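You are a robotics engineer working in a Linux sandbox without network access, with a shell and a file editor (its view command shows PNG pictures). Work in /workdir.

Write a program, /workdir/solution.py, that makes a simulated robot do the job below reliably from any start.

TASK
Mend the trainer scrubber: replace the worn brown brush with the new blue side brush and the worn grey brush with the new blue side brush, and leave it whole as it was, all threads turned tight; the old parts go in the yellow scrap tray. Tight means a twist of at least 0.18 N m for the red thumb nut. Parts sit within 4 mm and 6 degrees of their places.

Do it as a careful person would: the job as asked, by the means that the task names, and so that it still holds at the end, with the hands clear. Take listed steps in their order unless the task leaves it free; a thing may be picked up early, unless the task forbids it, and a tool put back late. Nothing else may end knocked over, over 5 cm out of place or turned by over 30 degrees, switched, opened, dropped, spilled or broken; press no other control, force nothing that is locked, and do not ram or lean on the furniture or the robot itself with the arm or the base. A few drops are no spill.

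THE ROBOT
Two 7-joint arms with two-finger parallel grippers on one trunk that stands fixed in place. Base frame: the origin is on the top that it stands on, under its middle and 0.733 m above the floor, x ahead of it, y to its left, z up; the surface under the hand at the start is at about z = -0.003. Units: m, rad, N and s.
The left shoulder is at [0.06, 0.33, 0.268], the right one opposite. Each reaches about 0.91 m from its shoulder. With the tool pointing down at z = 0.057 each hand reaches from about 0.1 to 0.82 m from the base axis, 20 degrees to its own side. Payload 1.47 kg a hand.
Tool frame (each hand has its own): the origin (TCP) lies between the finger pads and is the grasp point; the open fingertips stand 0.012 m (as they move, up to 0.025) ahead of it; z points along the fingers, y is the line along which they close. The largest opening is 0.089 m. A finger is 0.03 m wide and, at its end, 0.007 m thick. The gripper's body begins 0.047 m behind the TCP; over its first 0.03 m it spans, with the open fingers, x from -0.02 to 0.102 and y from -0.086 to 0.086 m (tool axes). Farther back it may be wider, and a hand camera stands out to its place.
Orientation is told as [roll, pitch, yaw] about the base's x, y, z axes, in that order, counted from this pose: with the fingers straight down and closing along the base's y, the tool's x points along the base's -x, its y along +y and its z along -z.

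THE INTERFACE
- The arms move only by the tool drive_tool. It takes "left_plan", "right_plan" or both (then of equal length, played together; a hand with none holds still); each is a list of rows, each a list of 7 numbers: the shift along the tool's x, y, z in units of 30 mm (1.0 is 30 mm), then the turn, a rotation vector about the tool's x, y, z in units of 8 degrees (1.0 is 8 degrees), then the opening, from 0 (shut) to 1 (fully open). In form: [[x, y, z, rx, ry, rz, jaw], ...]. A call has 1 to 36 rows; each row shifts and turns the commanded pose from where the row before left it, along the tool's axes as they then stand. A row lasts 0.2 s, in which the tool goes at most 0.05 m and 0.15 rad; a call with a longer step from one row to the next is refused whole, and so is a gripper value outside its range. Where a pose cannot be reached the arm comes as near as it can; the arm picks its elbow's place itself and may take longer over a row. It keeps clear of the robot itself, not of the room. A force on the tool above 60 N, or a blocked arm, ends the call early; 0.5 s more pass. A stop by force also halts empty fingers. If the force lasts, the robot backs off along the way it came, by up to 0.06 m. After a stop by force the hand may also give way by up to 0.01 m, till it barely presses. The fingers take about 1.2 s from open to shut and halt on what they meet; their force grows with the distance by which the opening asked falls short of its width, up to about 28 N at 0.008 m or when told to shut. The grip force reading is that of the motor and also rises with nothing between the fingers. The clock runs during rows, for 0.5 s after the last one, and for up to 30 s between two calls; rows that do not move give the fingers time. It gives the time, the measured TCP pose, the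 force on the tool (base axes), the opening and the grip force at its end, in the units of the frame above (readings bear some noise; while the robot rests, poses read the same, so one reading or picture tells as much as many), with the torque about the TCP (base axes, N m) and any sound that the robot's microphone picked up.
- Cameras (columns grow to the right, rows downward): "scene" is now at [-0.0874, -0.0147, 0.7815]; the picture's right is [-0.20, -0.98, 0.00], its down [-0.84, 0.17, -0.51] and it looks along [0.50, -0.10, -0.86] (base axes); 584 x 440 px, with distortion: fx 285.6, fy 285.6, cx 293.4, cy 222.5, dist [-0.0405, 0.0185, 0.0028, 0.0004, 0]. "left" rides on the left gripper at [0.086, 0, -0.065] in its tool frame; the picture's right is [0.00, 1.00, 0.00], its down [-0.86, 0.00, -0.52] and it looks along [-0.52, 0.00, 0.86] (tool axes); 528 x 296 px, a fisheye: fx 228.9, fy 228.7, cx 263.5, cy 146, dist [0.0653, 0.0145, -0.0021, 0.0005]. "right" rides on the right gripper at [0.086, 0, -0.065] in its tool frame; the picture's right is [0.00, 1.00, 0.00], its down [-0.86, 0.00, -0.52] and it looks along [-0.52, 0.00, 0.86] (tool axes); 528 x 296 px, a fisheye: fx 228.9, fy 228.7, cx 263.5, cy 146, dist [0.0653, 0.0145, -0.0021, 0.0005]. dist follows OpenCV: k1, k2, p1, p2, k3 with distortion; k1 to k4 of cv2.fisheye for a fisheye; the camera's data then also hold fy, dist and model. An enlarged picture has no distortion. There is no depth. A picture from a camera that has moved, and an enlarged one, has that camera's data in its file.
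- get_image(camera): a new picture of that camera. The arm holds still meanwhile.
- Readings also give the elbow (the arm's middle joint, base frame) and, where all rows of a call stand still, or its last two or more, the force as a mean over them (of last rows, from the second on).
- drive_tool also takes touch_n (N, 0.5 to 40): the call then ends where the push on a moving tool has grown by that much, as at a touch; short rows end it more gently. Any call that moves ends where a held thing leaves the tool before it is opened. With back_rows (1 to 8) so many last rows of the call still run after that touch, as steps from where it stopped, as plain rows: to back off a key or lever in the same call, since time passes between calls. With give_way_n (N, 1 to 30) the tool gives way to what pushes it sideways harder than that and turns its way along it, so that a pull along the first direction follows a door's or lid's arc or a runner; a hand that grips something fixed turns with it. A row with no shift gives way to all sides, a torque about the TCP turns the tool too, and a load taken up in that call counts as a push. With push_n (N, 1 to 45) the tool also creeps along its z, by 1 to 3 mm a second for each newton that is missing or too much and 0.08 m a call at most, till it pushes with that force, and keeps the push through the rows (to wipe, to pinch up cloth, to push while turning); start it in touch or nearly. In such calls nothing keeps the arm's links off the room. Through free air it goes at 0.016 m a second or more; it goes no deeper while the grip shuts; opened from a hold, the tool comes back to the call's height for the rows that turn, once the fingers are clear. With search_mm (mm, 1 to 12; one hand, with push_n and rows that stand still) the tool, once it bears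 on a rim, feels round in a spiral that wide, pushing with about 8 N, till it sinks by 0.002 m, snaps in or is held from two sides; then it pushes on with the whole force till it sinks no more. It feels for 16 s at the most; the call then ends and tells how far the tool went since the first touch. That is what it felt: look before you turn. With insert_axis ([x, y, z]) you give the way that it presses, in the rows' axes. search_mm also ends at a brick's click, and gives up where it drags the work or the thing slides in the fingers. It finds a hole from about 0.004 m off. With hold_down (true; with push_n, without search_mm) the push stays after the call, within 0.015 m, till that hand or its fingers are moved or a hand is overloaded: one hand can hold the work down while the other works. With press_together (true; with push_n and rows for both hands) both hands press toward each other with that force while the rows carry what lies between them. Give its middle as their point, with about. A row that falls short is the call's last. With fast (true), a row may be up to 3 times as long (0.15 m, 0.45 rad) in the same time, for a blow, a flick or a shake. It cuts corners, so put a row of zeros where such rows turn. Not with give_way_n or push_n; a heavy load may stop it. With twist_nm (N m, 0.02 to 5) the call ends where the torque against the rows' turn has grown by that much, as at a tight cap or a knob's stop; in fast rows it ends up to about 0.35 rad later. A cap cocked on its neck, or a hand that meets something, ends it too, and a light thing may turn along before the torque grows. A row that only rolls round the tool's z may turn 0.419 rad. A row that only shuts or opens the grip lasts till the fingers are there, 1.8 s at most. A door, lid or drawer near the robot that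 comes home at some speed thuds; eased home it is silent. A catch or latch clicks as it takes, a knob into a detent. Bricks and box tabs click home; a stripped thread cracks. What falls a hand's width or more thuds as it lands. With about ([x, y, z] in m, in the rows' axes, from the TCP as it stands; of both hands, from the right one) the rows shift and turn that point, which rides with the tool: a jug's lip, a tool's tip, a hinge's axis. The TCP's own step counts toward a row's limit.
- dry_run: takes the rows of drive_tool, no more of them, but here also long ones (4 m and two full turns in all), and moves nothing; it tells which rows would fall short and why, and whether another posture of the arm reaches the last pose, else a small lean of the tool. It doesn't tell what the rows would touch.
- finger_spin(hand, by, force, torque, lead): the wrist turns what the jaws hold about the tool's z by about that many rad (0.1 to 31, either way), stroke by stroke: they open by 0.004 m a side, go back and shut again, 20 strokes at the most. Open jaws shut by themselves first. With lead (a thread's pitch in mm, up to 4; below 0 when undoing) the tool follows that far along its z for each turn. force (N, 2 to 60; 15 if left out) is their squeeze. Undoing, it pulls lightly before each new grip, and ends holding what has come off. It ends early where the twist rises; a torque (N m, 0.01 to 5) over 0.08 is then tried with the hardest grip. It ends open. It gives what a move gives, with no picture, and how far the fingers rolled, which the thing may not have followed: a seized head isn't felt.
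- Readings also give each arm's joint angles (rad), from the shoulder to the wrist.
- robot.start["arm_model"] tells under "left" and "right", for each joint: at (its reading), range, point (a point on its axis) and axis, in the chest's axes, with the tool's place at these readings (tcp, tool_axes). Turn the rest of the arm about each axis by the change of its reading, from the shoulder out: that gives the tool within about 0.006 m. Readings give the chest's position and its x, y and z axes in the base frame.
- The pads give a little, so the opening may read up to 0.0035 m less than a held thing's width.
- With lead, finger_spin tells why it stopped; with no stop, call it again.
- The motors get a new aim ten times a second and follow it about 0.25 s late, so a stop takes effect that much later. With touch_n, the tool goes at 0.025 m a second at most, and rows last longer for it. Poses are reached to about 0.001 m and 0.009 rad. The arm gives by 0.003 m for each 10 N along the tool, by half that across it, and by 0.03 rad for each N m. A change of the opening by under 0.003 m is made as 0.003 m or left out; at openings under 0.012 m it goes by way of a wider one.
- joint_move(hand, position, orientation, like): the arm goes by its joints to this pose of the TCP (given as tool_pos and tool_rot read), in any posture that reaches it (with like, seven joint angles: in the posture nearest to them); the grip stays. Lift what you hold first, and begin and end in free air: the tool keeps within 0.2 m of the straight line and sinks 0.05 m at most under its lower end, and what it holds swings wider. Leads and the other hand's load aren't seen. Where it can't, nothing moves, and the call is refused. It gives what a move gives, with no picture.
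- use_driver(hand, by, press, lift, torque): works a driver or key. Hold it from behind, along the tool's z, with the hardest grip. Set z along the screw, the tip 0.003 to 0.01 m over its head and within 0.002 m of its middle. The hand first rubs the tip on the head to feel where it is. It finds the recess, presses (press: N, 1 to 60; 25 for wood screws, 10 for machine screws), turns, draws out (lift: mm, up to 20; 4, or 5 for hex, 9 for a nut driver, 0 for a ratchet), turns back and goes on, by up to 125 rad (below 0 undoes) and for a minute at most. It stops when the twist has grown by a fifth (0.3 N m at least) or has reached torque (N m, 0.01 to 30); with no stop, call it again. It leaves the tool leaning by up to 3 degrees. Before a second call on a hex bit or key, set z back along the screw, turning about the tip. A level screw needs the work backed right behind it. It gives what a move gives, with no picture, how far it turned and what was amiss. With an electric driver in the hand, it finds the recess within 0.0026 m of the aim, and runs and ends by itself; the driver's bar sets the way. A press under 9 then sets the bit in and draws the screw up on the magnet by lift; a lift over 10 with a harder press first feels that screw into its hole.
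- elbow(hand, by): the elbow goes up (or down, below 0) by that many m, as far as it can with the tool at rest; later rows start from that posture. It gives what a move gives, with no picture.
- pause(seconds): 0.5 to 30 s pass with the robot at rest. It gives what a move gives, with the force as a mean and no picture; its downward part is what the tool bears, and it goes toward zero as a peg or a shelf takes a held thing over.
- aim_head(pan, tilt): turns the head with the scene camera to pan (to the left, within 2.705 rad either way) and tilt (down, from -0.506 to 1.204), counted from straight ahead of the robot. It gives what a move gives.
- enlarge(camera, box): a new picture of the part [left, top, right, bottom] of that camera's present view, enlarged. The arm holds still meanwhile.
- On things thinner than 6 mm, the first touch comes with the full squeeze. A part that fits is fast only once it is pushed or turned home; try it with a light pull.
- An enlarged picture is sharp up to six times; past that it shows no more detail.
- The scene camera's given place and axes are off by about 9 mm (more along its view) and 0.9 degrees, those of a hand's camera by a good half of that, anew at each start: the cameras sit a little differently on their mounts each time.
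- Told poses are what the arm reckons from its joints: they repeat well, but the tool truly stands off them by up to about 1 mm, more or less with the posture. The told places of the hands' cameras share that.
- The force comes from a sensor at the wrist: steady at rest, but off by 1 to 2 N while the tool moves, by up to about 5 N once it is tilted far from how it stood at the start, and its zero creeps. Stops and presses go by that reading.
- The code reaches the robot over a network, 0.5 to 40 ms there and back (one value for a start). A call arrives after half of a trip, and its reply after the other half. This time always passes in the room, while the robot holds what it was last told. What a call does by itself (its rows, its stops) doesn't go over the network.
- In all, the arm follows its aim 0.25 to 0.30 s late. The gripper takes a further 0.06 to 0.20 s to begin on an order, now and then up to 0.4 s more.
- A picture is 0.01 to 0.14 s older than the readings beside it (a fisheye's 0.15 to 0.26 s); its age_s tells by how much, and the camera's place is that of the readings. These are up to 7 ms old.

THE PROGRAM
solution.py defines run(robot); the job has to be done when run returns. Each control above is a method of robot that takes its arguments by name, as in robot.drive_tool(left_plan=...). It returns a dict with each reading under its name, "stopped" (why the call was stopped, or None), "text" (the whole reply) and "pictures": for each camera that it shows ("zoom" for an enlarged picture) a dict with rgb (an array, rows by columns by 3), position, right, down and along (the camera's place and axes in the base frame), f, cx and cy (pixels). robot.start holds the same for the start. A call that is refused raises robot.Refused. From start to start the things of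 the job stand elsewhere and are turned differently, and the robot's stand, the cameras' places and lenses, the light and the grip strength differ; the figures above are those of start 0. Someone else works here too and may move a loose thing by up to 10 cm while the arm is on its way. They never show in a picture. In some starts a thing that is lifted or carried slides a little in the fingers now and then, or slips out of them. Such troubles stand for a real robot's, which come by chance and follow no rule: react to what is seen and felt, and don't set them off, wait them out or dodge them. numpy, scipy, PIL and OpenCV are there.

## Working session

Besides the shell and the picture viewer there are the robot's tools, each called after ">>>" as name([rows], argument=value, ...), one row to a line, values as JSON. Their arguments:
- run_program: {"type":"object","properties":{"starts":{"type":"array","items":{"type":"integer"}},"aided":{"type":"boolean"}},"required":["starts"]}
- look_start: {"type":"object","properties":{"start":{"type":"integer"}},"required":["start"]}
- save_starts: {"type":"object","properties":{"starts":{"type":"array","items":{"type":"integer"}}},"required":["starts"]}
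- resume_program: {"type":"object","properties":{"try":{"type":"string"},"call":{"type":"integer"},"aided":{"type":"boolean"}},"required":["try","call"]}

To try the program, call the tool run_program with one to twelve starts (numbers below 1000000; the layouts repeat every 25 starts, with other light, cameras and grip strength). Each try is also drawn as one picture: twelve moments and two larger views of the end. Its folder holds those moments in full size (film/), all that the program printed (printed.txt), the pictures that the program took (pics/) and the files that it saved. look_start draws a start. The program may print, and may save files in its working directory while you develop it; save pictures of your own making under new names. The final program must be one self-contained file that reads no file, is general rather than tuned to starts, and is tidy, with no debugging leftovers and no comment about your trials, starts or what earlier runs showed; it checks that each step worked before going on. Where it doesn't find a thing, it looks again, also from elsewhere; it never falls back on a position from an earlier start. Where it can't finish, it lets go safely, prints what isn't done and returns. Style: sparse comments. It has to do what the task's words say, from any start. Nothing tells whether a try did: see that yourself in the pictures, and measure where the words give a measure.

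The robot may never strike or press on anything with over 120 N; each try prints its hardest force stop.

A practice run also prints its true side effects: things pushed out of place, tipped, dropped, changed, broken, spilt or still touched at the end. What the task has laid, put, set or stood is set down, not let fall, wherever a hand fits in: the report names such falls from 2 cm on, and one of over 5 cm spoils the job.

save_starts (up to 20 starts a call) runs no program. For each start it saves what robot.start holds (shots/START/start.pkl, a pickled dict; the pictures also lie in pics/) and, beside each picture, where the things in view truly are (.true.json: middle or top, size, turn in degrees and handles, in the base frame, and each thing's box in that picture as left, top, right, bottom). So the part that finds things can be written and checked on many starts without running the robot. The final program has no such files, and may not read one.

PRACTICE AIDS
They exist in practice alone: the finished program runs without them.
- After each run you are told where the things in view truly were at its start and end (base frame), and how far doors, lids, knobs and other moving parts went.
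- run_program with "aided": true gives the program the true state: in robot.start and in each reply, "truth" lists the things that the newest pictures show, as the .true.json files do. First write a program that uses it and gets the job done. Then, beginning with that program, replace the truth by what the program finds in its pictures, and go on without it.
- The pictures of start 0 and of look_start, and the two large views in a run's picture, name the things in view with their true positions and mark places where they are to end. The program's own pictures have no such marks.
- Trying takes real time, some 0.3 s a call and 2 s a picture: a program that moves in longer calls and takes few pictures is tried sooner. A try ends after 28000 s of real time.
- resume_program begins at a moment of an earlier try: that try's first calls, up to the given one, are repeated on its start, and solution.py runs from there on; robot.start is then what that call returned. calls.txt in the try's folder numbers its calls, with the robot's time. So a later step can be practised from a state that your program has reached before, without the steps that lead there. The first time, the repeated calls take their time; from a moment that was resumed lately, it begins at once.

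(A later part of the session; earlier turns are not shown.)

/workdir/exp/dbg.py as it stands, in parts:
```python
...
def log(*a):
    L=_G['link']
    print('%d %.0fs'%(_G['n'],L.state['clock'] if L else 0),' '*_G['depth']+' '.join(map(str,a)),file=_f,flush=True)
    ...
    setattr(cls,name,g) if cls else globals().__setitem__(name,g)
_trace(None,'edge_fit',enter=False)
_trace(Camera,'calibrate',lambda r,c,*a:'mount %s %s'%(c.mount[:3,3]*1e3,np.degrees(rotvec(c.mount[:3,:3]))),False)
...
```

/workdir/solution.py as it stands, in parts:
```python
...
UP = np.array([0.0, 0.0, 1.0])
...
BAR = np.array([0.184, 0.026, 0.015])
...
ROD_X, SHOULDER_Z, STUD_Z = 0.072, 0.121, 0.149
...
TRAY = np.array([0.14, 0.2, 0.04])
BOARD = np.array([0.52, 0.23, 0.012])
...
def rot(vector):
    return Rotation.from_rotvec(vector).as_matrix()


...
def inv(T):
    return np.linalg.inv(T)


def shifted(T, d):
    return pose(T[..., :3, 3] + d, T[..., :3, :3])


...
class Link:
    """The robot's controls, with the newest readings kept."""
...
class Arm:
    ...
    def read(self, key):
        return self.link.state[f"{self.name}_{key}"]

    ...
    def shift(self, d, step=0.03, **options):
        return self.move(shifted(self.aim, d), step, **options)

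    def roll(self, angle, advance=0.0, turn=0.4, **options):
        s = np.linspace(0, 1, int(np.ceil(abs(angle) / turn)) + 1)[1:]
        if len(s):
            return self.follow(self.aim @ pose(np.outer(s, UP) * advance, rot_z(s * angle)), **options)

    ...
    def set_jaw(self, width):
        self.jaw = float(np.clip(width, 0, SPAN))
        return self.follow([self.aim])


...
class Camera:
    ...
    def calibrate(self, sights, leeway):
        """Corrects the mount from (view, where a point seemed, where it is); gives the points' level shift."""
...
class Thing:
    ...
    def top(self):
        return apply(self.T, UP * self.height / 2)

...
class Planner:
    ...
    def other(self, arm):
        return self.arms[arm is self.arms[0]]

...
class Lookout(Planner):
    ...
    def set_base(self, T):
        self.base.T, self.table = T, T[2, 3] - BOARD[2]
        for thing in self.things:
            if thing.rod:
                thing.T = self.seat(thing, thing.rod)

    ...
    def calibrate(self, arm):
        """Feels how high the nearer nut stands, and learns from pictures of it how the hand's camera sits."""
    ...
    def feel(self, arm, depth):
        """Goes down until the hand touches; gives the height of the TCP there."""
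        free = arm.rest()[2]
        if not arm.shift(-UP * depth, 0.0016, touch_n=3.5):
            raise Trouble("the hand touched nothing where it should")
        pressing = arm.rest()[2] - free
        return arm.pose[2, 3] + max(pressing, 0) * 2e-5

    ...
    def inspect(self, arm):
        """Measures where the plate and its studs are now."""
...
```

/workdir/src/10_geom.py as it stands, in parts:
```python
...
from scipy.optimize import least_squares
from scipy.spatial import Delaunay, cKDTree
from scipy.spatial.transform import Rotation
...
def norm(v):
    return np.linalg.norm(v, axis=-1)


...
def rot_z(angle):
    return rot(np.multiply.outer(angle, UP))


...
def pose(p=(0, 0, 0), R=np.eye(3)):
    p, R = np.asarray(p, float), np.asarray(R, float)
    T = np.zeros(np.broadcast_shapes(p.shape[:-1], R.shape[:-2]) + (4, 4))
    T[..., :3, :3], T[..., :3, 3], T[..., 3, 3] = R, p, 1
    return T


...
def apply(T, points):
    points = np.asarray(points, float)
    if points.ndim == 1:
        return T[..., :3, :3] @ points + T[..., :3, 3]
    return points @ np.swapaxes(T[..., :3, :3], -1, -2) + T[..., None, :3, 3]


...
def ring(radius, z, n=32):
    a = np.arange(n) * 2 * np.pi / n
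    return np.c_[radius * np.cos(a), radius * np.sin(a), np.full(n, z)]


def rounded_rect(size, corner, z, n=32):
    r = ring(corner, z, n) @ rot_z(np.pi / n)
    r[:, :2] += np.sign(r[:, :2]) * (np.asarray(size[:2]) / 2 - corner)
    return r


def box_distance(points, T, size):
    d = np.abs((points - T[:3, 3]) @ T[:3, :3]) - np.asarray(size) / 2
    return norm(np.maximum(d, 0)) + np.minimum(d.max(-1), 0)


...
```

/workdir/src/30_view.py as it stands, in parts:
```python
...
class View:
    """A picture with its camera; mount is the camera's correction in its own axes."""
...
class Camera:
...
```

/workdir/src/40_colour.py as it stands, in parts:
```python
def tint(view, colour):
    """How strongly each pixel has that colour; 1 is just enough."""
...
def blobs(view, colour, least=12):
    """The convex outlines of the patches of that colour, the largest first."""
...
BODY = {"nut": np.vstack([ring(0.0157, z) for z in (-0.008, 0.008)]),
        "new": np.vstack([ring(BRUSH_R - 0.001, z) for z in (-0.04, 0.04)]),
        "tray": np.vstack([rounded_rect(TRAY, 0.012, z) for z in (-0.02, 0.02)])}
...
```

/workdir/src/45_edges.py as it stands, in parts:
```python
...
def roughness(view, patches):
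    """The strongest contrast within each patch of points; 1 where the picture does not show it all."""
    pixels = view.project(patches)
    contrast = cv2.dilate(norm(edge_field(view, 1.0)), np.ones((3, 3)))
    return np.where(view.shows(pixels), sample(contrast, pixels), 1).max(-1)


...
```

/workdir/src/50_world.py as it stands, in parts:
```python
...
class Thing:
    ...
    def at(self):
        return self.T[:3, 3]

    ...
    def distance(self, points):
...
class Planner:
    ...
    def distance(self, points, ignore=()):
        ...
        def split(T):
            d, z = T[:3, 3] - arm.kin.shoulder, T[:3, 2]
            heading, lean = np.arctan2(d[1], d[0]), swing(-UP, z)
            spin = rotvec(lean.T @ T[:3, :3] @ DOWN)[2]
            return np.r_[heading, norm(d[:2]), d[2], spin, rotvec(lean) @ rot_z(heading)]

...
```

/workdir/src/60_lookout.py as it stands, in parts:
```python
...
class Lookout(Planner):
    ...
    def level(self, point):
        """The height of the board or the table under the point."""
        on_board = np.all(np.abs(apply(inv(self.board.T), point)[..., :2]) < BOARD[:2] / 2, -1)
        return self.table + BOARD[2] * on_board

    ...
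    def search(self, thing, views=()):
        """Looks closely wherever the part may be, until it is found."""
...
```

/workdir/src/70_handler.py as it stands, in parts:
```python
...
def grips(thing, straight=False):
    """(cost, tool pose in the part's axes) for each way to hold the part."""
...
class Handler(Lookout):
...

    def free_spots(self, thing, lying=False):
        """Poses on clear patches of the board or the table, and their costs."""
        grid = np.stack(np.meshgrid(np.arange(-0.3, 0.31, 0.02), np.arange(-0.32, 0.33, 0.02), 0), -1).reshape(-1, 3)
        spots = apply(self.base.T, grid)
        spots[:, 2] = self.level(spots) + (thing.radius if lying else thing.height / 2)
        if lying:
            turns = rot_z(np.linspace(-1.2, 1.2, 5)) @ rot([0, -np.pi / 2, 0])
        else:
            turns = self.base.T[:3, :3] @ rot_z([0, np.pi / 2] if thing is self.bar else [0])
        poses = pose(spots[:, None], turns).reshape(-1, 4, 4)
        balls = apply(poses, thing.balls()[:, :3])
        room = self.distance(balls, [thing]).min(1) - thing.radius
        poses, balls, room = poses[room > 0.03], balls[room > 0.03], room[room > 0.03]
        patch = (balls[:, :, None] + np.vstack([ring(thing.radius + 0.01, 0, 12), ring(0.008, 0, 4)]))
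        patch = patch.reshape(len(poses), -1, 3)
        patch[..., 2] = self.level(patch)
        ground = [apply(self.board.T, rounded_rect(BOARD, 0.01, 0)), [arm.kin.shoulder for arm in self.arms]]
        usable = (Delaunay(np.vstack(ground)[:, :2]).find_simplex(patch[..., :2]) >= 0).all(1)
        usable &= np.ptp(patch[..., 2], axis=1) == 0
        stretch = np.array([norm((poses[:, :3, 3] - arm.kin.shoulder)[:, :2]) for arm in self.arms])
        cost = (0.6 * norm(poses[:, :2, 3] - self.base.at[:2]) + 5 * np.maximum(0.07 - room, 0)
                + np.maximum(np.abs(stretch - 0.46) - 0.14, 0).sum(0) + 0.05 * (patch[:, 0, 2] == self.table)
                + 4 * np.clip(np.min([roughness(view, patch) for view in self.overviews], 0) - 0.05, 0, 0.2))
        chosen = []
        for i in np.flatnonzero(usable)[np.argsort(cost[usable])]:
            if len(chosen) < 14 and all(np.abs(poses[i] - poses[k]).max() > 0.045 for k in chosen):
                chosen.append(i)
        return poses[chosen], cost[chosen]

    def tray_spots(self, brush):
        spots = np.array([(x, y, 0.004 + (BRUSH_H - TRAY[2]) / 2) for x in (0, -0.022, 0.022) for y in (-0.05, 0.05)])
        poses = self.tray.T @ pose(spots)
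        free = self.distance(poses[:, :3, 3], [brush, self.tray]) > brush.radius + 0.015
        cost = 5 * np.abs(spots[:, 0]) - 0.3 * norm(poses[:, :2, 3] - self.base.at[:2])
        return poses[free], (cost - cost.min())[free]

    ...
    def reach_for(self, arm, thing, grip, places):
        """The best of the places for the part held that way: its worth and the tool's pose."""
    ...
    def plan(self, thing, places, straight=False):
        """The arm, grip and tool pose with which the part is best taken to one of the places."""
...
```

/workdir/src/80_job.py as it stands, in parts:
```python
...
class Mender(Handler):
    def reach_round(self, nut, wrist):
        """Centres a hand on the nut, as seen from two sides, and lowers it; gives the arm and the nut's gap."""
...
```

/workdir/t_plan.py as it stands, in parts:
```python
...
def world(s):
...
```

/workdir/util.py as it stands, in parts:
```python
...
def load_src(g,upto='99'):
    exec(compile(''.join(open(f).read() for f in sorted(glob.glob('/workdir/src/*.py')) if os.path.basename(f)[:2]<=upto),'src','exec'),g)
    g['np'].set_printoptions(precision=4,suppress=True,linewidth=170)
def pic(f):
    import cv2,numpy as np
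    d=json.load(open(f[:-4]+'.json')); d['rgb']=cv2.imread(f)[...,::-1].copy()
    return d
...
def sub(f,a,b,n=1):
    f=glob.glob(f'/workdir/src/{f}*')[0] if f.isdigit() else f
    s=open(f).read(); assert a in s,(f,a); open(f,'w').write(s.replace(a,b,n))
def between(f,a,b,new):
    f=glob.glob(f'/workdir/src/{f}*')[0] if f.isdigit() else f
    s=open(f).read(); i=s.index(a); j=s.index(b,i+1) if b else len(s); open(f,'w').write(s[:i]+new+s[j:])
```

```bash
cd /workdir && python - <<'E'
from t_plan import *
M=world(5)
for n in M.nuts+[M.bar]:
    P,c=M.free_spots(n); print(n.name,len(P),P[:5,:2,3].round(2).tolist(),c[:5])
    g=grips(n)[0][1]
    print([(M.reach_for(a,n,g,(n.T[None],0))[0],M.reach_for(a,n,g,(P,c))[0]) for a in M.arms])
    p=M.plan(n,(P,c)); w,tool=M.reach_for(p[0],n,p[1],(P,c)); n.T=tool@inv(p[1]); n.rod=0
E
```

```text
first thumb nut 14 [[0.15, -0.02], [0.11, -0.07], [0.21, 0.11], [0.21, -0.02], [0.15, 0.13]] [0.1224 0.1824 0.2812 0.3028 0.355 ]
[(np.float64(0.9999992317634122), np.float64(0.8748474919852944)), (np.float64(0.8216753831008935), np.float64(0.877401744509536))]
second thumb nut 10 [[0.21, 0.11], [0.12, -0.1], [0.15, 0.13], [0.41, -0.34], [0.21, -0.3]] [0.2812 0.2893 0.355  0.4773 0.5296]
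[(np.float64(0.7018722002028308), np.float64(0.5789966995327827)), (np.float64(0.9287574942060661), np.float64(0.7186008951876771))]
tie bar 1 [[0.46, -0.31]] [1.2841]
[(np.float64(0.9968082148778648), np.float64(-inf)), (np.float64(0.8294178424066585), np.float64(-inf))]Traceback (most recent call last):
  File "<stdin>", line 7, in <module>
TypeError: 'NoneType' object is not subscriptable
```

```bash
cd /workdir && python - <<'E'
from util import *
between('70','    def free_spots','    def tray_spots','''    def free_spots(self, thing, lying=False):
        """Poses on clear patches of the board or the table, and their costs."""
        grid = np.stack(np.meshgrid(np.arange(-0.36, 0.37, 0.02), np.arange(-0.36, 0.37, 0.02), 0), -1).reshape(-1, 3)
        spots = apply(self.base.T, grid)
        spots[:, 2] = self.level(spots) + (thing.radius if lying else thing.height / 2)
        if lying:
            turns = rot_z(np.linspace(-1.2, 1.2, 5)) @ rot([0, -np.pi / 2, 0])
        else:
            turns = self.base.T[:3, :3] @ rot_z(np.arange(4 if thing is self.bar else 1) * np.pi / 4)
        poses = pose(spots[:, None], turns).reshape(-1, 4, 4)
        balls = apply(poses, thing.balls()[:, :3])
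        room = self.distance(balls, [thing]).min(1) - thing.radius
        if thing.kind == "nut" and self.bar.rod:
            for T in self.free_spots(self.bar)[0][:1]:
                room = np.minimum(room, box_distance(balls[:, 0], T, BAR) - thing.radius)
        clear = (room > 0.03) & (box_distance(poses[:, :3, 3], self.tray.T, TRAY * [1, 1, 9]) > 0)
        poses, balls, room = poses[clear], balls[clear], room[clear]
        rim = np.vstack([ring(thing.radius + 0.01, 0, 12), ring(0.008, 0, 4)])
        patch = (balls[:, :, None] + rim).reshape(-1, balls.shape[1] * len(rim), 3)
        patch[..., 2] = self.level(patch)
        # The table surely spans whatever stands on it.
        standing = [apply(self.board.T, rounded_rect(BOARD, 0.01, 0)), apply(self.tray.T, BODY["tray"])]
        sides = ConvexHull(np.vstack(standing + [arm.kin.shoulder for arm in self.arms])[:, :2]).equations
        beyond = (balls[..., :2] @ sides[:, :2].T + sides[:, 2]).max((1, 2)) + thing.radius
        stretch = np.array([norm((poses[:, :3, 3] - arm.kin.shoulder)[:, :2]) for arm in self.arms])
        cost = (0.6 * norm(poses[:, :2, 3] - self.base.at[:2]) + 5 * np.maximum(0.07 - room, 0)
                + np.maximum(np.abs(stretch - 0.46) - 0.14, 0).sum(0) + 2 * np.maximum(beyond, 0)
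                + 4 * np.clip(np.min([roughness(view, patch) for view in self.overviews], 0) - 0.05, 0, 0.2))
        usable, chosen = np.flatnonzero((beyond < 0.12) & (np.ptp(patch[..., 2], axis=1) == 0)), []
        for i in usable[np.argsort(cost[usable])]:
            if len(chosen) < 16 and all(np.abs(poses[i] - poses[k]).max() > 0.045 for k in chosen):
                chosen.append(i)
        return poses[chosen], cost[chosen]

''')
sub('10','Delaunay','ConvexHull')
E
python t_plan.py
```

```text
0 r-0(0.20,0.00) l-0(0.18,0.08) l-0(0.14,-0.16) Wr-0 1.00 N-r30 Wl-0 0.99 N-r15 3s
1 r-0(0.20,-0.02) l-0(0.20,0.08) l-0(0.12,-0.18) Wr-0 1.00 N-l55 N-l70 Wl-0 1.00 Nr-0 3s
2 r-0(-0.20,0.06) l-0(-0.10,-0.24) r-0(0.06,-0.18) Wr30 1.00 Nr-0 Wl30 0.85 Nl-0 3s
3 l-0(0.20,0.06) r-0(0.20,-0.06) l-0(0.10,-0.18) Wr-0 0.98 N-r-15 Wl-0 0.96 N-l-15 4s
4 l-0(-0.06,-0.18) r-0(-0.20,0.02) l-0(-0.34,-0.02) Wl40 0.65 Nl-0 Wl30 0.56 N-r-55 N-l-45 6s
5 r-0(-0.22,0.20) r-0(-0.22,0.30) l-0(-0.18,0.02) Wr-0 1.00 N-r70 N-r70 Wr-0 1.00 Nr-0 3s
6 r-0(0.20,-0.02) l-0(0.18,0.06) l-0(0.10,-0.18) Wr-0 1.00 N-r15 Wl-0 1.00 Nr-0 4s
7 l-0(-0.18,-0.20) l-0(0.18,0.08) r-0(0.00,-0.18) Wl15 0.99 Nl-0 Wr30 0.88 Nr-0 2s
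8 r-0(-0.20,0.06) r-0(0.20,-0.06) r-0(-0.30,0.16) Wr-0 1.00 Nr-0 Wr-0 0.99 Nr-0 2s
9 l-0(0.10,0.16) l-0(0.00,0.16) l-0(0.10,-0.18) Wl-0 1.00 N-l15 Wr-0 1.00 Nr-0 3s
10 l-0(-0.02,-0.18) l-0(-0.12,-0.20) l-0(-0.04,0.16) Wl30 1.00 Nl-0 Wl30 0.87 Nl-0 2s
11 l-0(-0.18,0.18) r-0(-0.34,0.02) r-0(-0.02,-0.16) Wr40 0.79 Nl-0 Wr50 0.58 Nl-0 3s
12 r-0(0.20,-0.16) l-0(0.08,-0.16) r-0(0.20,0.02) Wr-0 1.00 N-l-15 Wl-0 0.99 Nl-0 3s
13 l-0(-0.34,-0.06) r-0(-0.30,0.04) r-0(-0.06,-0.18) Wl40 0.96 Nl-0 Wl50 0.28 Nl-0 3s
14 l-0(0.20,0.00) r-0(0.16,-0.18) r-0(0.16,0.16) Wr-0 1.00 N--l-90 N-l-45 Wl-0 1.00 Nl-0 5s
15 l-0(-0.08,0.18) r-0(0.02,0.18) r-0(-0.04,-0.16) Wl30 0.99 Nl-0 Wl50 0.76 Nr-0 3s
16 l-0(-0.32,0.00) l-0(-0.16,-0.24) r-0(0.00,-0.16) Wr40 0.68 Nl-0 Wl50 0.71 Nr-0 3s
17 r-0(0.18,-0.04) r-0(0.28,-0.12) r-0(-0.28,0.24) Wr-0 1.00 Nr-0 Wr-0 0.98 Nr-0 2s
18 r-0(-0.20,0.00) l-0(-0.32,0.00) r-0(-0.06,-0.22) Wr30 0.93 Nl-0 Wl50 0.99 Nl-0 3s
19 l-0(0.20,-0.04) l-0(0.18,0.06) r-0(0.12,-0.16) Wl-0 1.00 Nl-0 Wr-0 1.00 Nl-0 2s
20 r-0(-0.04,0.18) l-0(0.06,0.18) r-0(0.00,-0.16) Wl30 1.00 Nl-0 Wr30 0.99 Nr-0 2s
21 r-0(-0.20,0.04) l-0(0.02,-0.18) r-0(-0.32,-0.02) Wr30 0.88 Nl-0 Wl50 0.79 N-l-55 N-r55 5s
22 l-0(0.20,0.00) l-0(0.18,0.08) l-0(0.12,-0.20) Wl-0 1.00 Nl-0 Wr-0 1.00 Nl-0 2s
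24 r-0(-0.20,0.06) l-0(-0.12,-0.24) r-0(0.02,-0.16) Wr40 0.88 Nl-0 Wl50 0.86 Nl-0 3s
```

```bash
cd /workdir && cat src/*.py exp/dbg.py > solution.py && python -c "import ast;ast.parse(open('solution.py').read())" && python -m pyflakes solution.py 2>&1 | head
```

```text
python3.13: No module named pyflakes
```

>>> run_program(starts=[1,4,19], aided=true)

```text
start 1: the program ran to its end; ended at 299 s after 225 calls; force stops 0; side effects: none; picture: runs/014_start1/film.png
truly, at the start (base frame, m): trainer scrubber base middle [0.517, -0.011, 0.08], turned 180.0 degrees; silver tie bar middle [0.517, -0.011, 0.134], turned 180.0 degrees; blue side brush middle [0.796, 0.167, 0.02], turned -6.0 degrees; blue side brush middle [0.68, -0.046, 0.056], turned 118.0 degrees; red thumb nut middle [0.589, -0.011, 0.15], turned 5.0 degrees; red thumb nut middle [0.445, -0.011, 0.152], turned 131.0 degrees; worn brown brush middle [0.589, -0.011, 0.074], turned 180.0 degrees; worn grey brush middle [0.445, -0.011, 0.074], turned 180.0 degrees; scrap tray top [0.157, -0.019, -0.003], turned -177.0 degrees; scrubber leaflet middle [0.561, -0.281, 0.126], turned -178.0 degrees
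truly, at the end (base frame, m): trainer scrubber base middle [0.517, -0.011, 0.08], turned 180.0 degrees; silver tie bar middle [0.517, -0.011, 0.134], turned 180.0 degrees; blue side brush middle [0.796, 0.167, 0.02], turned -6.0 degrees; blue side brush middle [0.68, -0.046, 0.056], turned 118.0 degrees; red thumb nut middle [0.316, -0.012, 0.014], turned 70.0 degrees; red thumb nut middle [0.445, -0.011, 0.152], turned 131.0 degrees; worn brown brush middle [0.589, -0.011, 0.074], turned 180.0 degrees; worn grey brush middle [0.445, -0.011, 0.074], turned 180.0 degrees; scrap tray top [0.157, -0.019, -0.003], turned -177.0 degrees; scrubber leaflet middle [0.561, -0.281, 0.126], turned -178.0 degrees
Stopped, as a thumb nut was not where it was expected. Not done: undo the second thumb nut; take off the tie bar; put the worn brown brush in the tray; fit the first blue brush; put the worn grey brush in the tray; fit the second blue brush; put the tie bar back; screw the first thumb nut on tight; screw the second thumb nut on tight.

start 4: the program ran to its end; ended at 555 s after 483 calls; force stops 0; side effects: none; picture: runs/014_start4/film.png
truly, at the start (base frame, m): trainer scrubber base middle [0.499, 0.07, 0.085], turned 7.0 degrees; silver tie bar middle [0.499, 0.07, 0.139], turned 7.0 degrees; blue side brush middle [0.287, -0.056, 0.061], turned 89.0 degrees; blue side brush middle [0.346, -0.123, 0.025], turned 179.0 degrees; red thumb nut middle [0.428, 0.062, 0.156], turned -8.0 degrees; red thumb nut middle [0.571, 0.078, 0.155], turned -166.0 degrees; worn brown brush middle [0.428, 0.062, 0.079], turned 7.0 degrees; worn grey brush middle [0.571, 0.078, 0.079], turned 7.0 degrees; scrap tray top [0.877, 0.156, 0.002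], turned 4.0 degrees; scrubber leaflet middle [0.392, 0.33, 0.131], turned 13.0 degrees; scrubber work board middle [0.488, 0.079, 0.004], turned 7.0 degrees
truly, at the end (base frame, m): trainer scrubber base middle [0.499, 0.069, 0.085], turned 7.0 degrees; silver tie bar middle [0.499, 0.07, 0.139], turned 7.0 degrees; blue side brush middle [0.287, -0.056, 0.061], turned 89.0 degrees; blue side brush middle [0.346, -0.123, 0.025], turned 179.0 degrees; red thumb nut middle [0.428, 0.061, 0.156], turned 96.0 degrees; red thumb nut middle [0.571, 0.078, 0.155], turned -166.0 degrees; worn brown brush middle [0.428, 0.061, 0.079], turned 7.0 degrees; worn grey brush middle [0.571, 0.078, 0.079], turned 7.0 degrees; scrap tray top [0.877, 0.156, 0.002], turned 4.0 degrees; scrubber leaflet middle [0.392, 0.33, 0.131], turned 13.0 degrees
Stopped, as the first thumb nut does not come off. Not done: undo the first thumb nut; undo the second thumb nut; take off the tie bar; put the worn brown brush in the tray; fit the first blue brush; put the worn grey brush in the tray; fit the second blue brush; put the tie bar back; screw the first thumb nut on tight; screw the second thumb nut on tight.

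start 19: the program ran to its end; ended at 915 s after 611 calls; force stops 0; side effects: none; picture: runs/014_start19/film.png
truly, at the start (base frame, m): trainer scrubber base middle [0.35, 0.147, 0.086], turned -92.0 degrees; silver tie bar middle [0.35, 0.147, 0.14], turned -92.0 degrees; blue side brush middle [0.288, 0.376, 0.062], turned -173.0 degrees; blue side brush middle [0.419, 0.356, 0.062], turned -20.0 degrees; red thumb nut middle [0.352, 0.219, 0.156], turned -92.0 degrees; red thumb nut middle [0.348, 0.075, 0.158], turned -102.0 degrees; worn brown brush middle [0.352, 0.219, 0.08], turned -92.0 degrees; worn grey brush middle [0.348, 0.075, 0.08], turned -92.0 degrees; scrap tray top [0.355, -0.239, 0.004], turned -88.0 degrees; scrubber work board middle [0.36, 0.157, 0.006], turned -92.0 degrees; scrubber leaflet middle [0.625, 0.187, 0.132], turned -89.0 degrees
truly, at the end (base frame, m): trainer scrubber base middle [0.35, 0.147, 0.086], turned -92.0 degrees; silver tie bar middle [0.349, 0.148, 0.14], turned -92.0 degrees; blue side brush middle [0.352, 0.219, 0.08], turned 158.0 degrees; blue side brush middle [0.347, 0.075, 0.08], turned -70.0 degrees; red thumb nut middle [0.352, 0.219, 0.156], turned -112.0 degrees; red thumb nut middle [0.347, 0.075, 0.156], turned 95.0 degrees; worn brown brush middle [0.303, -0.239, 0.054], turned -149.0 degrees; worn grey brush middle [0.407, -0.237, 0.054], turned -133.0 degrees; scrap tray top [0.355, -0.239, 0.004], turned -88.0 degrees
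The scrubber is mended.
```

```bash
cd /workdir && cat > lv.py <<'E'
import sys,re,glob
# lv.py run start [regex] [from call] [to call]
f=glob.glob(f'runs/{int(sys.argv[1]):03d}_start{sys.argv[2]}/log.txt')[0]
pat=sys.argv[3] if len(sys.argv)>3 else '.'
a,b=(int(sys.argv[4]),int(sys.argv[5])) if len(sys.argv)>4 else (0,1e9)
for l in open(f):
    if not l[0].isdigit() or not a<=int(l.split()[0])<=b or not re.search(pat,l): continue
    l=re.sub(r' +',' ',l.rstrip()).replace('z[0. 0. 1.] ','').replace('[ ','[').replace(' ]',']').replace(', ',',').replace("'",'').replace('drive_ ','').replace('edge_fit ','')
    l=re.sub(r' \((left|right) hand\): the ',' ',l); l=re.sub(r'force on the tool changed.*?(\[|$)',r'touch \1',l)
    l=re.sub(r'(first|second)_(thumb|blue)_',lambda m:m.group(1)[0]+'_',l)
    if 'ERR' in l and 'load' not in l: l=re.sub(r'T\[.*yaw-?[\d.]+ ?(rod -?\d )?ERR',r'\1ERR',l)
    print(l[:230])
E
python lv.py 14 1 '!!|nut_edges|ERR|mount|touch' 30 175 | head -50; echo; python lv.py 14 4 'twist|!!' 0 150 | head -12
```

```text
32 36s < nut_edges = (T[0.4466 -0.0136 0.153] yaw0.0,0.6058)
36 45s . l {touch_n: 3.5} [0.4455,-0.0098,0.1851] F [-0.2,0.4,0.7] T [0.02,0.04,0.01] w 0.0139 j [-0.426,0.653] row 16 touch 
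38 47s < calibrate ((View,= [0.0001 0.0001 0.] mount [2.2775 3.3775 3.9678] [0.2757 -0.4198 0.297]
47 57s < nut_edges = (T[0.4456 -0.0076 0.1451] yaw0.0,0.5795)
50 64s < nut_edges = (T[0.4435 -0.0131 0.1452] yaw0.0,0.6271)
53 66s < nut_edges = (T[0.4422 -0.0126 0.1457] yaw0.0,0.648)
56 70s < nut_edges = (T[0.4422 -0.008 0.1463] yaw0.0,0.6088)
59 73s < nut_edges = (T[0.4438 -0.0076 0.1463] yaw0.0,0.5814)
64 79s . r {touch_n: 3.5} [0.4444,-0.0112,0.185] F [0.0,-0.1,0.7] T [0.01,-0.01,0.01] w 0.0136 j [0.49,0.763] row 10 touch 
66 81s < calibrate ((View,= [0. -0. 0.] mount [1.449 0.8176 -5.9189] [-0.415 0.4145 0.1099]
70 85s < nut_edges = (T[0.4447 -0.0104 0.1516] yaw0.0,0.5907)
71 85s < nut_edges = (T[0.5884 -0.0104 0.1497] yaw0.0,0.6286)
71 85s < inspect = View ERR base [-0.5 0.6 1.5] yaw -180.0 tilt 0/0.0
74 94s . r {touch_n: 3.5} [0.5157,-0.0105,0.1657] F [-0.2,-0.6,0.8] T [0.04,0.02,0.01] w 0.0145 j [0.344,0.712] row 16 touch 
80 100s < nut_edges = (T[0.4446 -0.0104 0.1514] yaw0.0,0.5966)
81 100s < nut_edges = (T[0.5883 -0.0104 0.1494] yaw0.0,0.6287)
81 100s < inspect = View ERR base [-0.6 0.6 -0.8] yaw -180.0 tilt 0/0.0
81 100s < tell_ends = None ERR base [-0.6 0.6 -0.8] yaw 0.0 tilt 0/0.0
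86 107s < nut_edges = (T[0.5897 -0.01 0.1548] yaw0.0,0.683)
87 107s < nut_edges = (T[0.4447 -0.009 0.1581] yaw0.0,0.6469)
87 107s < calibrate ((View,= [0. 0. 0.] mount [1.1891 3.9802 3.3712] [-0.0787 0.0023 -0.1942]
91 113s < measure = True rod 0 ERR tray [-1.1 2.3 -0.3] yaw -179.6 tilt 0/0.0
97 120s < measure = True rod 0 ERR new [-0.6 -0.2 0.4] yaw 90.3 tilt 90/90.0
101 124s < measure = True rod 0 ERR new [-0.1 0.3 -0.3] yaw -120.6 tilt 0/0.1
105 128s < nut_edges = (T[0.5893 -0.0105 0.1503] yaw0.0,0.5951)
108 131s < nut_edges = (T[0.5894 -0.0108 0.1497] yaw0.0,0.6305)
112 135s . l {touch_n: 4} [0.5893,-0.0107,0.168] F [0.0,-0.4,0.1] T [0.07,0.0,0.0] w 0.0524 j [-0.047,-2.553]
145 202s . l {touch_n: 10} [0.5895,-0.0104,0.195] F [0.0,-0.1,-0.1] T [0.02,0.0,-0.01] w 0.0316 j [-0.951,2.4]
147 203s < nut_edges = (T[0.5895 -0.0109 0.1743] z[0.014 -0.029 0.999] yaw-56.4,0.567)
147 203s < measure_load = True T[-0.0004 -0.0002 0.0205] z[-0.032 -0.001 -0.999] yaw-179.9ERR nut [0.5 -0.9 -0.7] yaw 50.6 tilt 0/1.8
151 213s < nut_edges = (T[0.3159 -0.0108 0.043] z[0.013 -0.028 1.] yaw119.9,0.5785)
151 213s < measure_load = True T[-0.0004 -0.0003 0.0207] z[0.001 0.001 -1.] yaw-180.0ERR nut [-0.1 1.2 -1.] yaw 49.9 tilt 2/1.8
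153 216s . l {touch_n: 3.5} [0.3159,-0.0119,0.0414] F [0.0,-0.2,-0.1] T [0.02,0.0,-0.01] w 0.0316 j [-0.663,-0.358]
154 218s . l {touch_n: 3.5} [0.3161,-0.0111,0.0335] F [0.1,0.2,0.7] T [0.0,0.01,-0.01] w 0.0316 j [-0.642,-0.379] row 6 touch 
156 219s < nut_edges = (T[0.316 -0.0104 0.0128] z[0.009 -0.011 1.] yaw119.4,0.5689)
156 219s < measure_load = True T[-0.0008 -0.0006 0.0207] z[0.01 0.001 -1.] yaw-180.0ERR nut [0. 1.6 -1.2] yaw 49.4 tilt 0/0.8
162 223s < nut_edges = (T[0.3157 -0.0112 0.0134] yaw-3.0,0.5814)
162 223s < measure = True rod 0 ERR nut [-0.3 0.8 -0.6] yaw -73.0 tilt 0/0.0
166 228s < nut_edges = (T[0.4597 -0.0159 0.1793] yaw0.0,0.1324)
166 228s !! reach_round a thumb nut was not where it was expected
166 228s !! unscrew a thumb nut was not where it was expected
173 235s < nut_edges = (T[0.4454 -0.0103 0.1521] yaw0.0,0.5782)
173 235s < inspect = View ERR base [-0.2 0.4 -0.8] yaw -0.3 tilt 0/0.0

116 144s . r {twist_nm: 1.5} [0.4278,0.0618,0.1761] F [-0.5,0.0,0.1] T [-0.09,-0.09,0.02] w 0.0316 j [1.227,2.712]
117 144s . r {twist_nm: 0.4} [0.4278,0.0618,0.1761] F [0.3,0.0,0.6] T [0.06,0.14,0.03] w 0.0316 j [1.227,2.721]
121 149s . r {twist_nm: 0.4} [0.4275,0.0618,0.1755] F [0.0,1.9,0.1] T [0.03,0.05,0.02] w 0.0319 j [1.087,3.061]
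125 152s . r {twist_nm: 0.4} [0.4276,0.0619,0.1755] F [0.1,0.2,0.2] T [-0.03,0.02,0.01] w 0.0319 j [1.087,3.061]
129 156s . r {twist_nm: 0.4} [0.4276,0.0618,0.1756] F [0.1,0.2,0.1] T [-0.04,0.02,0.01] w 0.0319 j [1.087,3.061]
133 160s . r {twist_nm: 0.4} [0.4276,0.0619,0.1755] F [0.1,0.3,0.1] T [-0.05,0.02,0.01] w 0.0319 j [1.087,3.061]
137 164s . r {twist_nm: 0.4} [0.4276,0.0619,0.1756] F [0.1,0.2,0.2] T [-0.04,0.03,0.01] w 0.0319 j [1.087,3.061]
141 168s . r {twist_nm: 0.4} [0.4276,0.0619,0.1756] F [0.0,0.3,0.2] T [-0.06,0.01,0.01] w 0.0319 j [1.087,3.061]
145 172s . r {twist_nm: 0.4} [0.4276,0.0619,0.1755] F [0.0,0.4,0.2] T [-0.07,0.01,0.0] w 0.0319 j [1.087,3.061]
149 175s . r {twist_nm: 0.4} [0.4276,0.0619,0.1755] F [-0.1,0.3,0.2] T [-0.05,0.01,0.0] w 0.0319 j [1.087,3.061]
```

```bash
cd /workdir && python lv.py 14 19 '!!|finger|^\d+ \d+s +\[|twist_nm.: 0.2\}|search_mm'
```

```text
316 454s . l {push_n: 6,search_mm: 4} [0.3536,0.2191,0.1191] F [-0.1,-0.3,0.2] T [0.03,0.01,-0.02] w 0.0557 j [0.045,0.049] row 3 (left hand): it sank and bears again,or is held from two sides; the commanded pose is now th [the le
449 619s . l {push_n: 6,search_mm: 4} [0.3532,0.2191,0.1829] F [0.5,0.6,0.2] T [-0.08,0.05,0.01] w 0.0312 j [0.147,-0.002] row 3 (left hand): it sank and bears again,or is held from two sides; the commanded pose is now th [the lef
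501 726s . finger l {hand: left,by: 8,lead: 1.25,force: 20,torque: 0.28} [0.3525,0.2193,0.1733] F [-0.3,-0.1,-0.1] T [0.02,-0.05,0.0] w 0.0468 j [-0.295,-0.48] t the wrist rose to the torque asked for [fingers rolled: 2.496,stroke
505 732s . l {twist_nm: 0.2} [0.353,0.2189,0.1738] F [-0.1,-1.3,-0.1] T [0.51,-0.23,0.21] w 0.0312 j [-0.22,-0.155] row 15 torque grew by the amount asked; the commanded pose is now the measured one
506 733s [0.24 -0.1 0.25] -0.155
508 747s . finger l {hand: left,by: 8,lead: 1.25,force: 20,torque: 0.28} [0.3537,0.2182,0.1735] F [0.1,-0.1,-0.3] T [0.02,0.0,-0.01] w 0.0473 j [-0.216,-0.183] t the wrist rose to the torque asked for [fingers rolled: 0.0,strokes:
510 749s . l {twist_nm: 0.2} [0.3537,0.2182,0.1735] F [0.0,1.1,1.3] T [-0.45,0.26,-0.31] w 0.0307 j [-0.216,-0.185] row 3 torque grew by the amount asked; the commanded pose is now the measured one
511 750s [-0.2 0.13 -0.25] -0.185
545 788s . l {push_n: 6,search_mm: 4} [0.3473,0.0765,0.1832] F [-0.2,0.1,0.4] T [0.01,0.02,-0.01] w 0.0307 j [0.096,-0.12] row 3 (left hand): it sank and bears again,or is held from two sides; the commanded pose is now th [the lef
595 886s . finger l {hand: left,by: 8,lead: 1.25,force: 20,torque: 0.28} [0.3475,0.0748,0.1733] F [0.2,0.0,0.2] T [-0.01,0.02,-0.02] w 0.0473 j [0.145,-1.031] t the wrist rose to the torque asked for [fingers rolled: 2.426,strokes
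599 891s . l {twist_nm: 0.2} [0.3483,0.0745,0.1735] F [0.8,1.2,1.3] T [-0.46,0.37,-0.37] w 0.0307 j [0.251,-0.031] row 5 torque grew by the amount asked; the commanded pose is now the measured one
600 892s [0.49 -0.36 0.15] -0.03
602 906s . finger l {hand: left,by: 8,lead: 1.25,force: 20,torque: 0.28} [0.3487,0.0746,0.1731] F [-0.2,0.5,-0.3] T [-0.07,-0.04,-0.02] w 0.0473 j [0.251,-0.035] t the wrist rose to the torque asked for [fingers rolled: 0.0,stroke
604 908s . l {twist_nm: 0.2} [0.3487,0.0746,0.1732] F [-0.7,-0.8,0.0] T [0.44,-0.42,0.21] w 0.0307 j [0.251,-0.037] row 3 torque grew by the amount asked; the commanded pose is now the measured one
605 909s [-0.55 0.24 -0.19] -0.037
```

```bash
cd /workdir && cat > exp/e8.py <<'E'
def run(robot):
    L=Link(robot); M=Mender(L); a,b=M.arms
    log(a.kin.range.tolist())
    tb=[t for t in robot.start['truth'] if 'base' in t['name']][0]
    M.set_base(pose(np.array(tb['centre'])-UP*STUD_Z/2,rot_z(np.radians(tb['yaw']))))
    M.calibrate(a); M.inspect(a)
    M.set_base(shifted(M.base.T, UP * (M.feel(a, M.bar.T @ pose(UP * BAR[2] / 2)) - M.bar.top[2])))
    def samp(tag,nut,n=8):
        T=[]
        for i in range(n): r=L('pause',seconds=0.5+0.013*i); T.append(a.torque)
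        T=np.array(T); t=min((t for t in r['truth'] if 'nut' in t['name']),key=lambda t:norm(t['centre']-nut.at))
        log(tag,'hand %.1f'%np.degrees(a.read('tool_rot')[2]),'nut',t['yaw'],'base',[t['yaw'] for t in r['truth'] if 'base' in t['name']],'Tz',T[:,2],'sdxy',T[:,:2].std(0).round(2),'F',a.force,r.get('sound') or '')
    for k,nut in enumerate(M.nuts):
        M.arms=[a,b]; ease=None
        b.kin.shoulder=b.kin.shoulder
        arm,gap=M.reach_round(nut,0.8); a=arm; b=M.other(a); log('gap',gap)
        samp('open',nut,3); a.set_jaw(0); samp('grip',nut)
        if k==0:
            for i in range(8): a.roll(-0.05); samp('undo',nut,5)
            a.roll(-0.4); samp('undone',nut,3); a.roll(0.4)
            for i in range(20): a.roll(0.05); samp('do',nut)
        else:
            r=L('finger_spin',hand=a.name,by=15,lead=1.25,force=20,torque=0.28); a.aim=a.pose; a.jaw=a.width; log(r['text'][-300:])
            if not r['stopped']: r=L('finger_spin',hand=a.name,by=15,lead=1.25,force=20,torque=0.28); a.aim=a.pose; a.jaw=a.width
            samp('spun',nut,2); a.set_jaw(0); samp('grip',nut)
            for i in range(8): a.roll(0.03); samp('do',nut)
        a.set_jaw(0.05); samp('open',nut,2); a.shift(UP*0.05)
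        if k==0: M.calibrate(b)
E
sed -i '/M.arms=\[a,b\]/d;/b.kin.shoulder=/d' exp/e8.py; cat src/*.py exp/dbg.py exp/e8.py > solution.py; ls runs/014_start1/pics | sed -n 60,90p | tr '\n' ' '
```

```text
104_zoom.png 109_right.json 109_right.png 114_left.json 114_left.png 115_zoom.json 115_zoom.png 116_zoom.json 116_zoom.png 119_left.json 119_left.png 120_zoom.json 120_zoom.png 125_zoom.json 125_zoom.png 128_zoom.json 128_zoom.png 175_zoom.json 175_zoom.png 180_zoom.json 180_zoom.png 185_zoom.json 185_zoom.png 191_left.json 191_left.png 192_zoom.json 192_zoom.png 196_zoom.json 196_zoom.png 201_zoom.json 201_zoom.png 
```

>>> run_program(starts=[19], aided=true)

```text
start 19: the program ran to its end; ended at 500 s after 433 calls; force stops 0; side effects: none; picture: runs/015_start19/film.png
truly, at the start (base frame, m): trainer scrubber base middle [0.35, 0.147, 0.086], turned -92.0 degrees; silver tie bar middle [0.35, 0.147, 0.14], turned -92.0 degrees; blue side brush middle [0.288, 0.376, 0.062], turned -173.0 degrees; blue side brush middle [0.419, 0.356, 0.062], turned -20.0 degrees; red thumb nut middle [0.352, 0.219, 0.156], turned -92.0 degrees; red thumb nut middle [0.348, 0.075, 0.158], turned -102.0 degrees; worn brown brush middle [0.352, 0.219, 0.08], turned -92.0 degrees; worn grey brush middle [0.348, 0.075, 0.08], turned -92.0 degrees; scrap tray top [0.355, -0.239, 0.004], turned -88.0 degrees; scrubber work board middle [0.36, 0.157, 0.006], turned -92.0 degrees; scrubber leaflet middle [0.625, 0.187, 0.132], turned -89.0 degrees
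truly, at the end (base frame, m): trainer scrubber base middle [0.35, 0.147, 0.086], turned -92.0 degrees; silver tie bar middle [0.349, 0.147, 0.14], turned -92.0 degrees; blue side brush middle [0.289, 0.376, 0.062], turned -173.0 degrees; blue side brush middle [0.419, 0.356, 0.062], turned -20.0 degrees; red thumb nut middle [0.352, 0.219, 0.156], turned -115.0 degrees; red thumb nut middle [0.347, 0.075, 0.156], turned -108.0 degrees; worn brown brush middle [0.352, 0.219, 0.08], turned -92.0 degrees; worn grey brush middle [0.347, 0.075, 0.08], turned -92.0 degrees; scrap tray top [0.355, -0.239, 0.004], turned -88.0 degrees; scrubber work board middle [0.36, 0.157, 0.006], turned -92.0 degrees; scrubber leaflet middle [0.625, 0.187, 0.132], turned -89.0 degrees; yellow scrap tray middle [0.355, -0.239, 0.02], turned -88.0 degrees
```

```bash
cd /workdir && python lv.py 15 19 'Tz|gap|\[\[|finger|strokes'
```

```text
0 0s [[-3.05433,3.05433],[-2.02458,2.05949],[-3.05433,3.05433],[-0.05236,3.15905],[-3.05433,3.05433],[-1.65806,3.10669],[-3.05433,3.05433]]
46 60s gap 0.0
49 63s open hand -165.9 nut -92.0 base [-92.0] Tz [0. 0. 0.] sdxy [0. 0.01] F [0.04 -0.14 -0.11]
58 73s grip hand -165.9 nut -92.0 base [-92.0] Tz [0.06 -0.05 -0.08 -0.03 -0.03 0.01 -0.05 -0.12] sdxy [0.24 0.06] F [0.57 -0.16 0.69]
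64 78s undo hand -163.2 nut -89.0 base [-92.0] Tz [-0.08 -0.09 0.03 -0.09 -0.09] sdxy [0.11 0.02] F [-0.16 -0.14 0.3]
70 84s undo hand -160.2 nut -86.0 base [-92.0] Tz [0.03 0.01 0.01 -0.02 0.] sdxy [0.06 0.02] F [0.58 -0.22 0.2]
76 90s undo hand -157.5 nut -83.0 base [-92.0] Tz [-0.02 -0.02 -0.01 -0.02 -0.03] sdxy [0.02 0.01] F [-0.37 1.16 2.74]
82 96s undo hand -154.7 nut -80.0 base [-92.0] Tz [-0.03 -0.03 -0.03 -0.04 -0.04] sdxy [0.01 0.01] F [-0.8 1.38 2.83]
88 102s undo hand -151.6 nut -77.0 base [-92.0] Tz [-0.03 -0.03 -0.03 -0.03 -0.03] sdxy [0.01 0.01] F [-1.34 0.91 2.99]
94 108s undo hand -148.8 nut -75.0 base [-92.0] Tz [-0.04 -0.04 -0.05 -0.04 -0.04] sdxy [0.01 0.02] F [-1.03 0.49 3.49]
100 114s undo hand -145.9 nut -72.0 base [-92.0] Tz [-0.04 -0.03 -0.03 -0.04 -0.03] sdxy [0.01 0.02] F [-1.05 0.85 2.48]
106 119s undo hand -143.2 nut -69.0 base [-92.0] Tz [-0.03 -0.03 -0.03 -0.03 -0.04] sdxy [0.02 0.] F [-1.48 0.6 2.71]
110 123s undone hand -119.9 nut -46.0 base [-92.0] Tz [-0.03 -0.02 -0.02] sdxy [0.02 0.02] F [-2.31 3.91 3.28]
120 133s do hand -145.7 nut -72.0 base [-92.0] Tz [-0.01 0. 0. -0.01 -0.01 0. 0. -0.01] sdxy [0.02 0.02] F [-0.1 1.03 3.11]
129 142s do hand -148.8 nut -75.0 base [-92.0] Tz [0.02 0.01 0.01 0.01 0.01 0.01 0.01 0.] sdxy [0.01 0.02] F [-0.68 0.45 2.96]
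138 152s do hand -151.7 nut -77.0 base [-92.0] Tz [0.02 0.01 0.02 0.01 0.01 0. 0.01 0.] sdxy [0.01 0.01] F [-1. 0.55 2.97]
147 161s do hand -154.5 nut -80.0 base [-92.0] Tz [-0.02 -0.03 -0.03 -0.03 -0.02 -0.02 -0.02 -0.02] sdxy [0.02 0.01] F [0.09 0.24 0.46]
156 170s do hand -157.2 nut -83.0 base [-92.0] Tz [0.01 0.01 0.01 0. 0.01 0. 0. 0.] sdxy [0.03 0.01] F [-0.15 -0.13 0.04]
165 179s do hand -160.0 nut -86.0 base [-92.0] Tz [0.03 -0.06 0.04 -0.04 0.01 -0.03 -0.01 0.01] sdxy [0.18 0.02] F [0.16 -0.75 0.24]
174 188s do hand -163.0 nut -89.0 base [-92.0] Tz [0. 0.09 -0.1 -0.01 -0.11 -0.06 0.08 0.01] sdxy [0.29 0.05] F [-0.05 0.17 0.49]
183 197s do hand -165.9 nut -92.0 base [-92.0] Tz [0.05 -0.13 -0.13 -0.12 0.07 0.08 -0.07 -0.14] sdxy [0.2 0.05] F [0.23 -0.28 0.31]
192 206s do hand -168.8 nut -94.0 base [-92.0] Tz [0.13 0.06 0.11 0.04 0.08 -0.08 0.06 -0.16] sdxy [0.14 0.01] F [0.03 -0.14 0.59]
201 216s do hand -171.5 nut -97.0 base [-92.0] Tz [-0.1 -0.13 0.06 -0.13 -0.22 -0.01 -0.02 -0.17] sdxy [0.1 0.04] F [2.94 0.9 1.85]
210 225s do hand -174.2 nut -99.0 base [-92.0] Tz [0.25 0.21 0.11 0.14 0.04 0. 0.13 0.19] sdxy [0.04 0.05] F [0.12 0.13 3.63]
219 234s do hand -177.1 nut -102.0 base [-92.0] Tz [0.28 0.4 0.32 0.31 -0.14 0.14 0.08 0.09] sdxy [0.07 0.05] F [-0.12 -0.83 3.98]
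228 243s do hand 179.9 nut -105.0 base [-92.0] Tz [0.24 0.37 0.02 0.38 0.37 -0.1 -0.2 0.34] sdxy [0.18 0.12] F [0.46 -0.57 3.41]
237 252s do hand 177.3 nut -107.0 base [-92.0] Tz [0.52 0.37 0.25 0.37 -0.02 -0.06 -0.01 -0.06] sdxy [0.1 0.06] F [0. 0.25 3.89]
246 261s do hand 174.4 nut -110.0 base [-92.0] Tz [0.49 0.57 0.36 0.34 0.25 0.35 0.34 0.] sdxy [0.19 0.09] F [-0.1 0. 0.04]
255 270s do hand 171.7 nut -112.0 base [-92.0] Tz [0.65 0.62 0.41 0.58 0.21 0.28 0.13 -0.12] sdxy [0.23 0.07] F [0.11 0.12 0.83]
264 280s do hand 168.7 nut -114.0 base [-92.0] Tz [0.63 0.75 0.65 0.48 0.42 -0.13 0.18 -0.15] sdxy [0.29 0.1] F [0.02 0.16 0.38]
273 289s do hand 165.9 nut -114.0 base [-92.0] Tz [0.53 0.55 0.09 0.42 0.02 0.2 0.45 0.07] sdxy [0.2 0.05] F [2.47 -2.04 0.37]
282 298s do hand 163.0 nut -115.0 base [-92.0] Tz [0.45 0.17 0.41 0.47 0.44 0.15 0.16 0.25] sdxy [0.11 0.02] F [-0.17 -0.16 0.45]
291 307s do hand 159.8 nut -115.0 base [-92.0] Tz [0.41 0.28 0.16 -0.06 -0.06 0.19 0.16 -0.1] sdxy [0.22 0.04] F [0.23 -0.62 0.32]
294 310s open hand 159.8 nut -115.0 base [-92.0] Tz [-0.01 -0.01] sdxy [0.01 0.01] F [0.13 0.16 0.23]
333 361s gap 0.0
336 364s open hand -161.6 nut -102.0 base [-92.0] Tz [-0.02 -0.01 -0.01] sdxy [0. 0.] F [0.06 -0.01 -0.28]
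345 374s grip hand -161.6 nut -102.0 base [-92.0] Tz [-0.01 -0.01 -0.01 -0.02 -0.01 -0.01 -0.01 -0.01] sdxy [0.01 0.01] F [0.15 -0.76 -0.03]
346 411s . finger r {hand: right,by: 15,lead: 1.25,force: 20,torque: 0.28} [0.3475,0.0754,0.1753] F [-0.1,-0.1,-0.4] T [0.04,0.0,-0.02] w 0.0475 j [-0.862,-0.407] t the wrist rose to the torque asked for [fingers rolled: 6.231,str
348 413s spun hand -110.3 nut -100.0 base [-92.0] Tz [-0.02 -0.01] sdxy [0.01 0.] F [-0.02 -0.11 -0.44]
357 422s grip hand -110.4 nut -100.0 base [-92.0] Tz [-0.24 -0.06 -0.24 -0.11 0.01 -0.1 0.04 0.14] sdxy [0.09 0.11] F [-0.02 -0.08 -0.09]
366 432s do hand -111.9 nut -100.0 base [-92.0] Tz [0.29 0.18 -0.11 -0.09 0.16 -0.23 0.04 0.1] sdxy [0.09 0.11] F [0.09 0.09 -0.12]
375 441s do hand -113.5 nut -100.0 base [-92.0] Tz [0.03 0.01 0.24 0.11 0.08 0.04 -0.02 -0.09] sdxy [0.18 0.14] F [-0.02 0.21 0.23]
384 450s do hand -115.1 nut -102.0 base [-92.0] Tz [-0.05 0.2 0.3 0.11 0.1 -0.05 -0.12 -0.03] sdxy [0.17 0.16] F [-0.2 -0.08 0.46]
393 459s do hand -116.9 nut -103.0 base [-92.0] Tz [0.24 0.06 0.24 0.11 0.13 0.12 0.18 -0.07] sdxy [0.15 0.15] F [-0.13 -0.05 0.19]
402 468s do hand -118.8 nut -104.0 base [-92.0] Tz [0.42 0.17 0.32 0.02 0.14 -0.13 0.16 0.06] sdxy [0.23 0.11] F [0.03 -0.11 0.06]
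411 477s do hand -120.2 nut -105.0 base [-92.0] Tz [0.27 0.32 0.39 0.32 0.31 0.14 0.1 -0.09] sdxy [0.09 0.08] F [-0.08 -0.16 0.]
420 486s do hand -122.1 nut -107.0 base [-92.0] Tz [0.4 0.37 0.25 0.22 0.23 -0.1 -0.08 -0.01] sdxy [0.2 0.11] F [0.21 0.01 0.08]
429 496s do hand -123.7 nut -108.0 base [-92.0] Tz [0.23 0.43 0.38 0.05 0.36 0.07 0.19 -0.12] sdxy [0.19 0.1] F [0.32 -0.06 0.03]
432 499s open hand -123.7 nut -108.0 base [-92.0] Tz [-0.03 -0.03] sdxy [0. 0.01] F [0.02 -0.03 -0.49]
```

```bash
cd /workdir && python lv.py 14 4 '.' 100 117 | cut -c1-170; sed -n 106,126p runs/014_start4/calls.txt | tr '\n' ';'; python - <<'E'
from util import *
load_src(globals())
v=View(pic('runs/014_start1/pics/196_zoom.png')); 
class L: pass
L.state={'pictures':{'x':pic('runs/014_start1/pics/191_left.png')}}; v.gain=Camera(L,'x').gain; print(v.gain)
im=v.rgb[...,::-1].copy()
for h in blobs(v,'red'): cv2.polylines(im,[h.astype(np.int32)],True,(0,255,0),1)
grid([im,cv2.applyColorMap(np.uint8(np.clip(tint(v,'red')*64,0,255)),2)],2,sc=0.6)
E
```

```text
102 127s < nut_edges = (T[0.428 0.0619 0.1564] yaw0.0,0.573)
105 131s < nut_edges = (T[0.428 0.0613 0.1582] yaw0.0,0.5783)
109 135s . r {touch_n: 4} [0.4278,0.0615,0.1751] F [0.3,0.1,0.2] T [-0.02,0.06,0.0] w 0.052 j [2.213,1.456]
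111 136s < reach_round = (right,0.001837)
116 144s . r {twist_nm: 1.5} [0.4278,0.0618,0.1761] F [-0.5,0.0,0.1] T [-0.09,-0.09,0.02] w 0.0316 j [1.227,2.712]
117 144s . r {twist_nm: 0.4} [0.4278,0.0618,0.1761] F [0.3,0.0,0.6] T [0.06,0.14,0.03] w 0.0316 j [1.227,2.721]
106 131.6 s drive_tool;107 132.4 s drive_tool;108 133.1 s drive_tool;109 134.7 s drive_tool;110 135.4 s drive_tool;111 136.2 s drive_tool;112 137.2 s pause;113 138.4 s drive_tool;114 140.7 s drive_tool;115 141.8 s drive_tool;116 143.6 s drive_tool;117 144.3 s drive_tool;118 145.5 s drive_tool;119 146.6 s drive_tool;120 147.9 s drive_tool;121 148.7 s drive_tool;122 149.6 s drive_tool;123 150.3 s drive_tool;124 151.7 s drive_tool;125 152.4 s drive_tool;126 153.6 s drive_tool;[0.9255 1.0066 1.0734]
```

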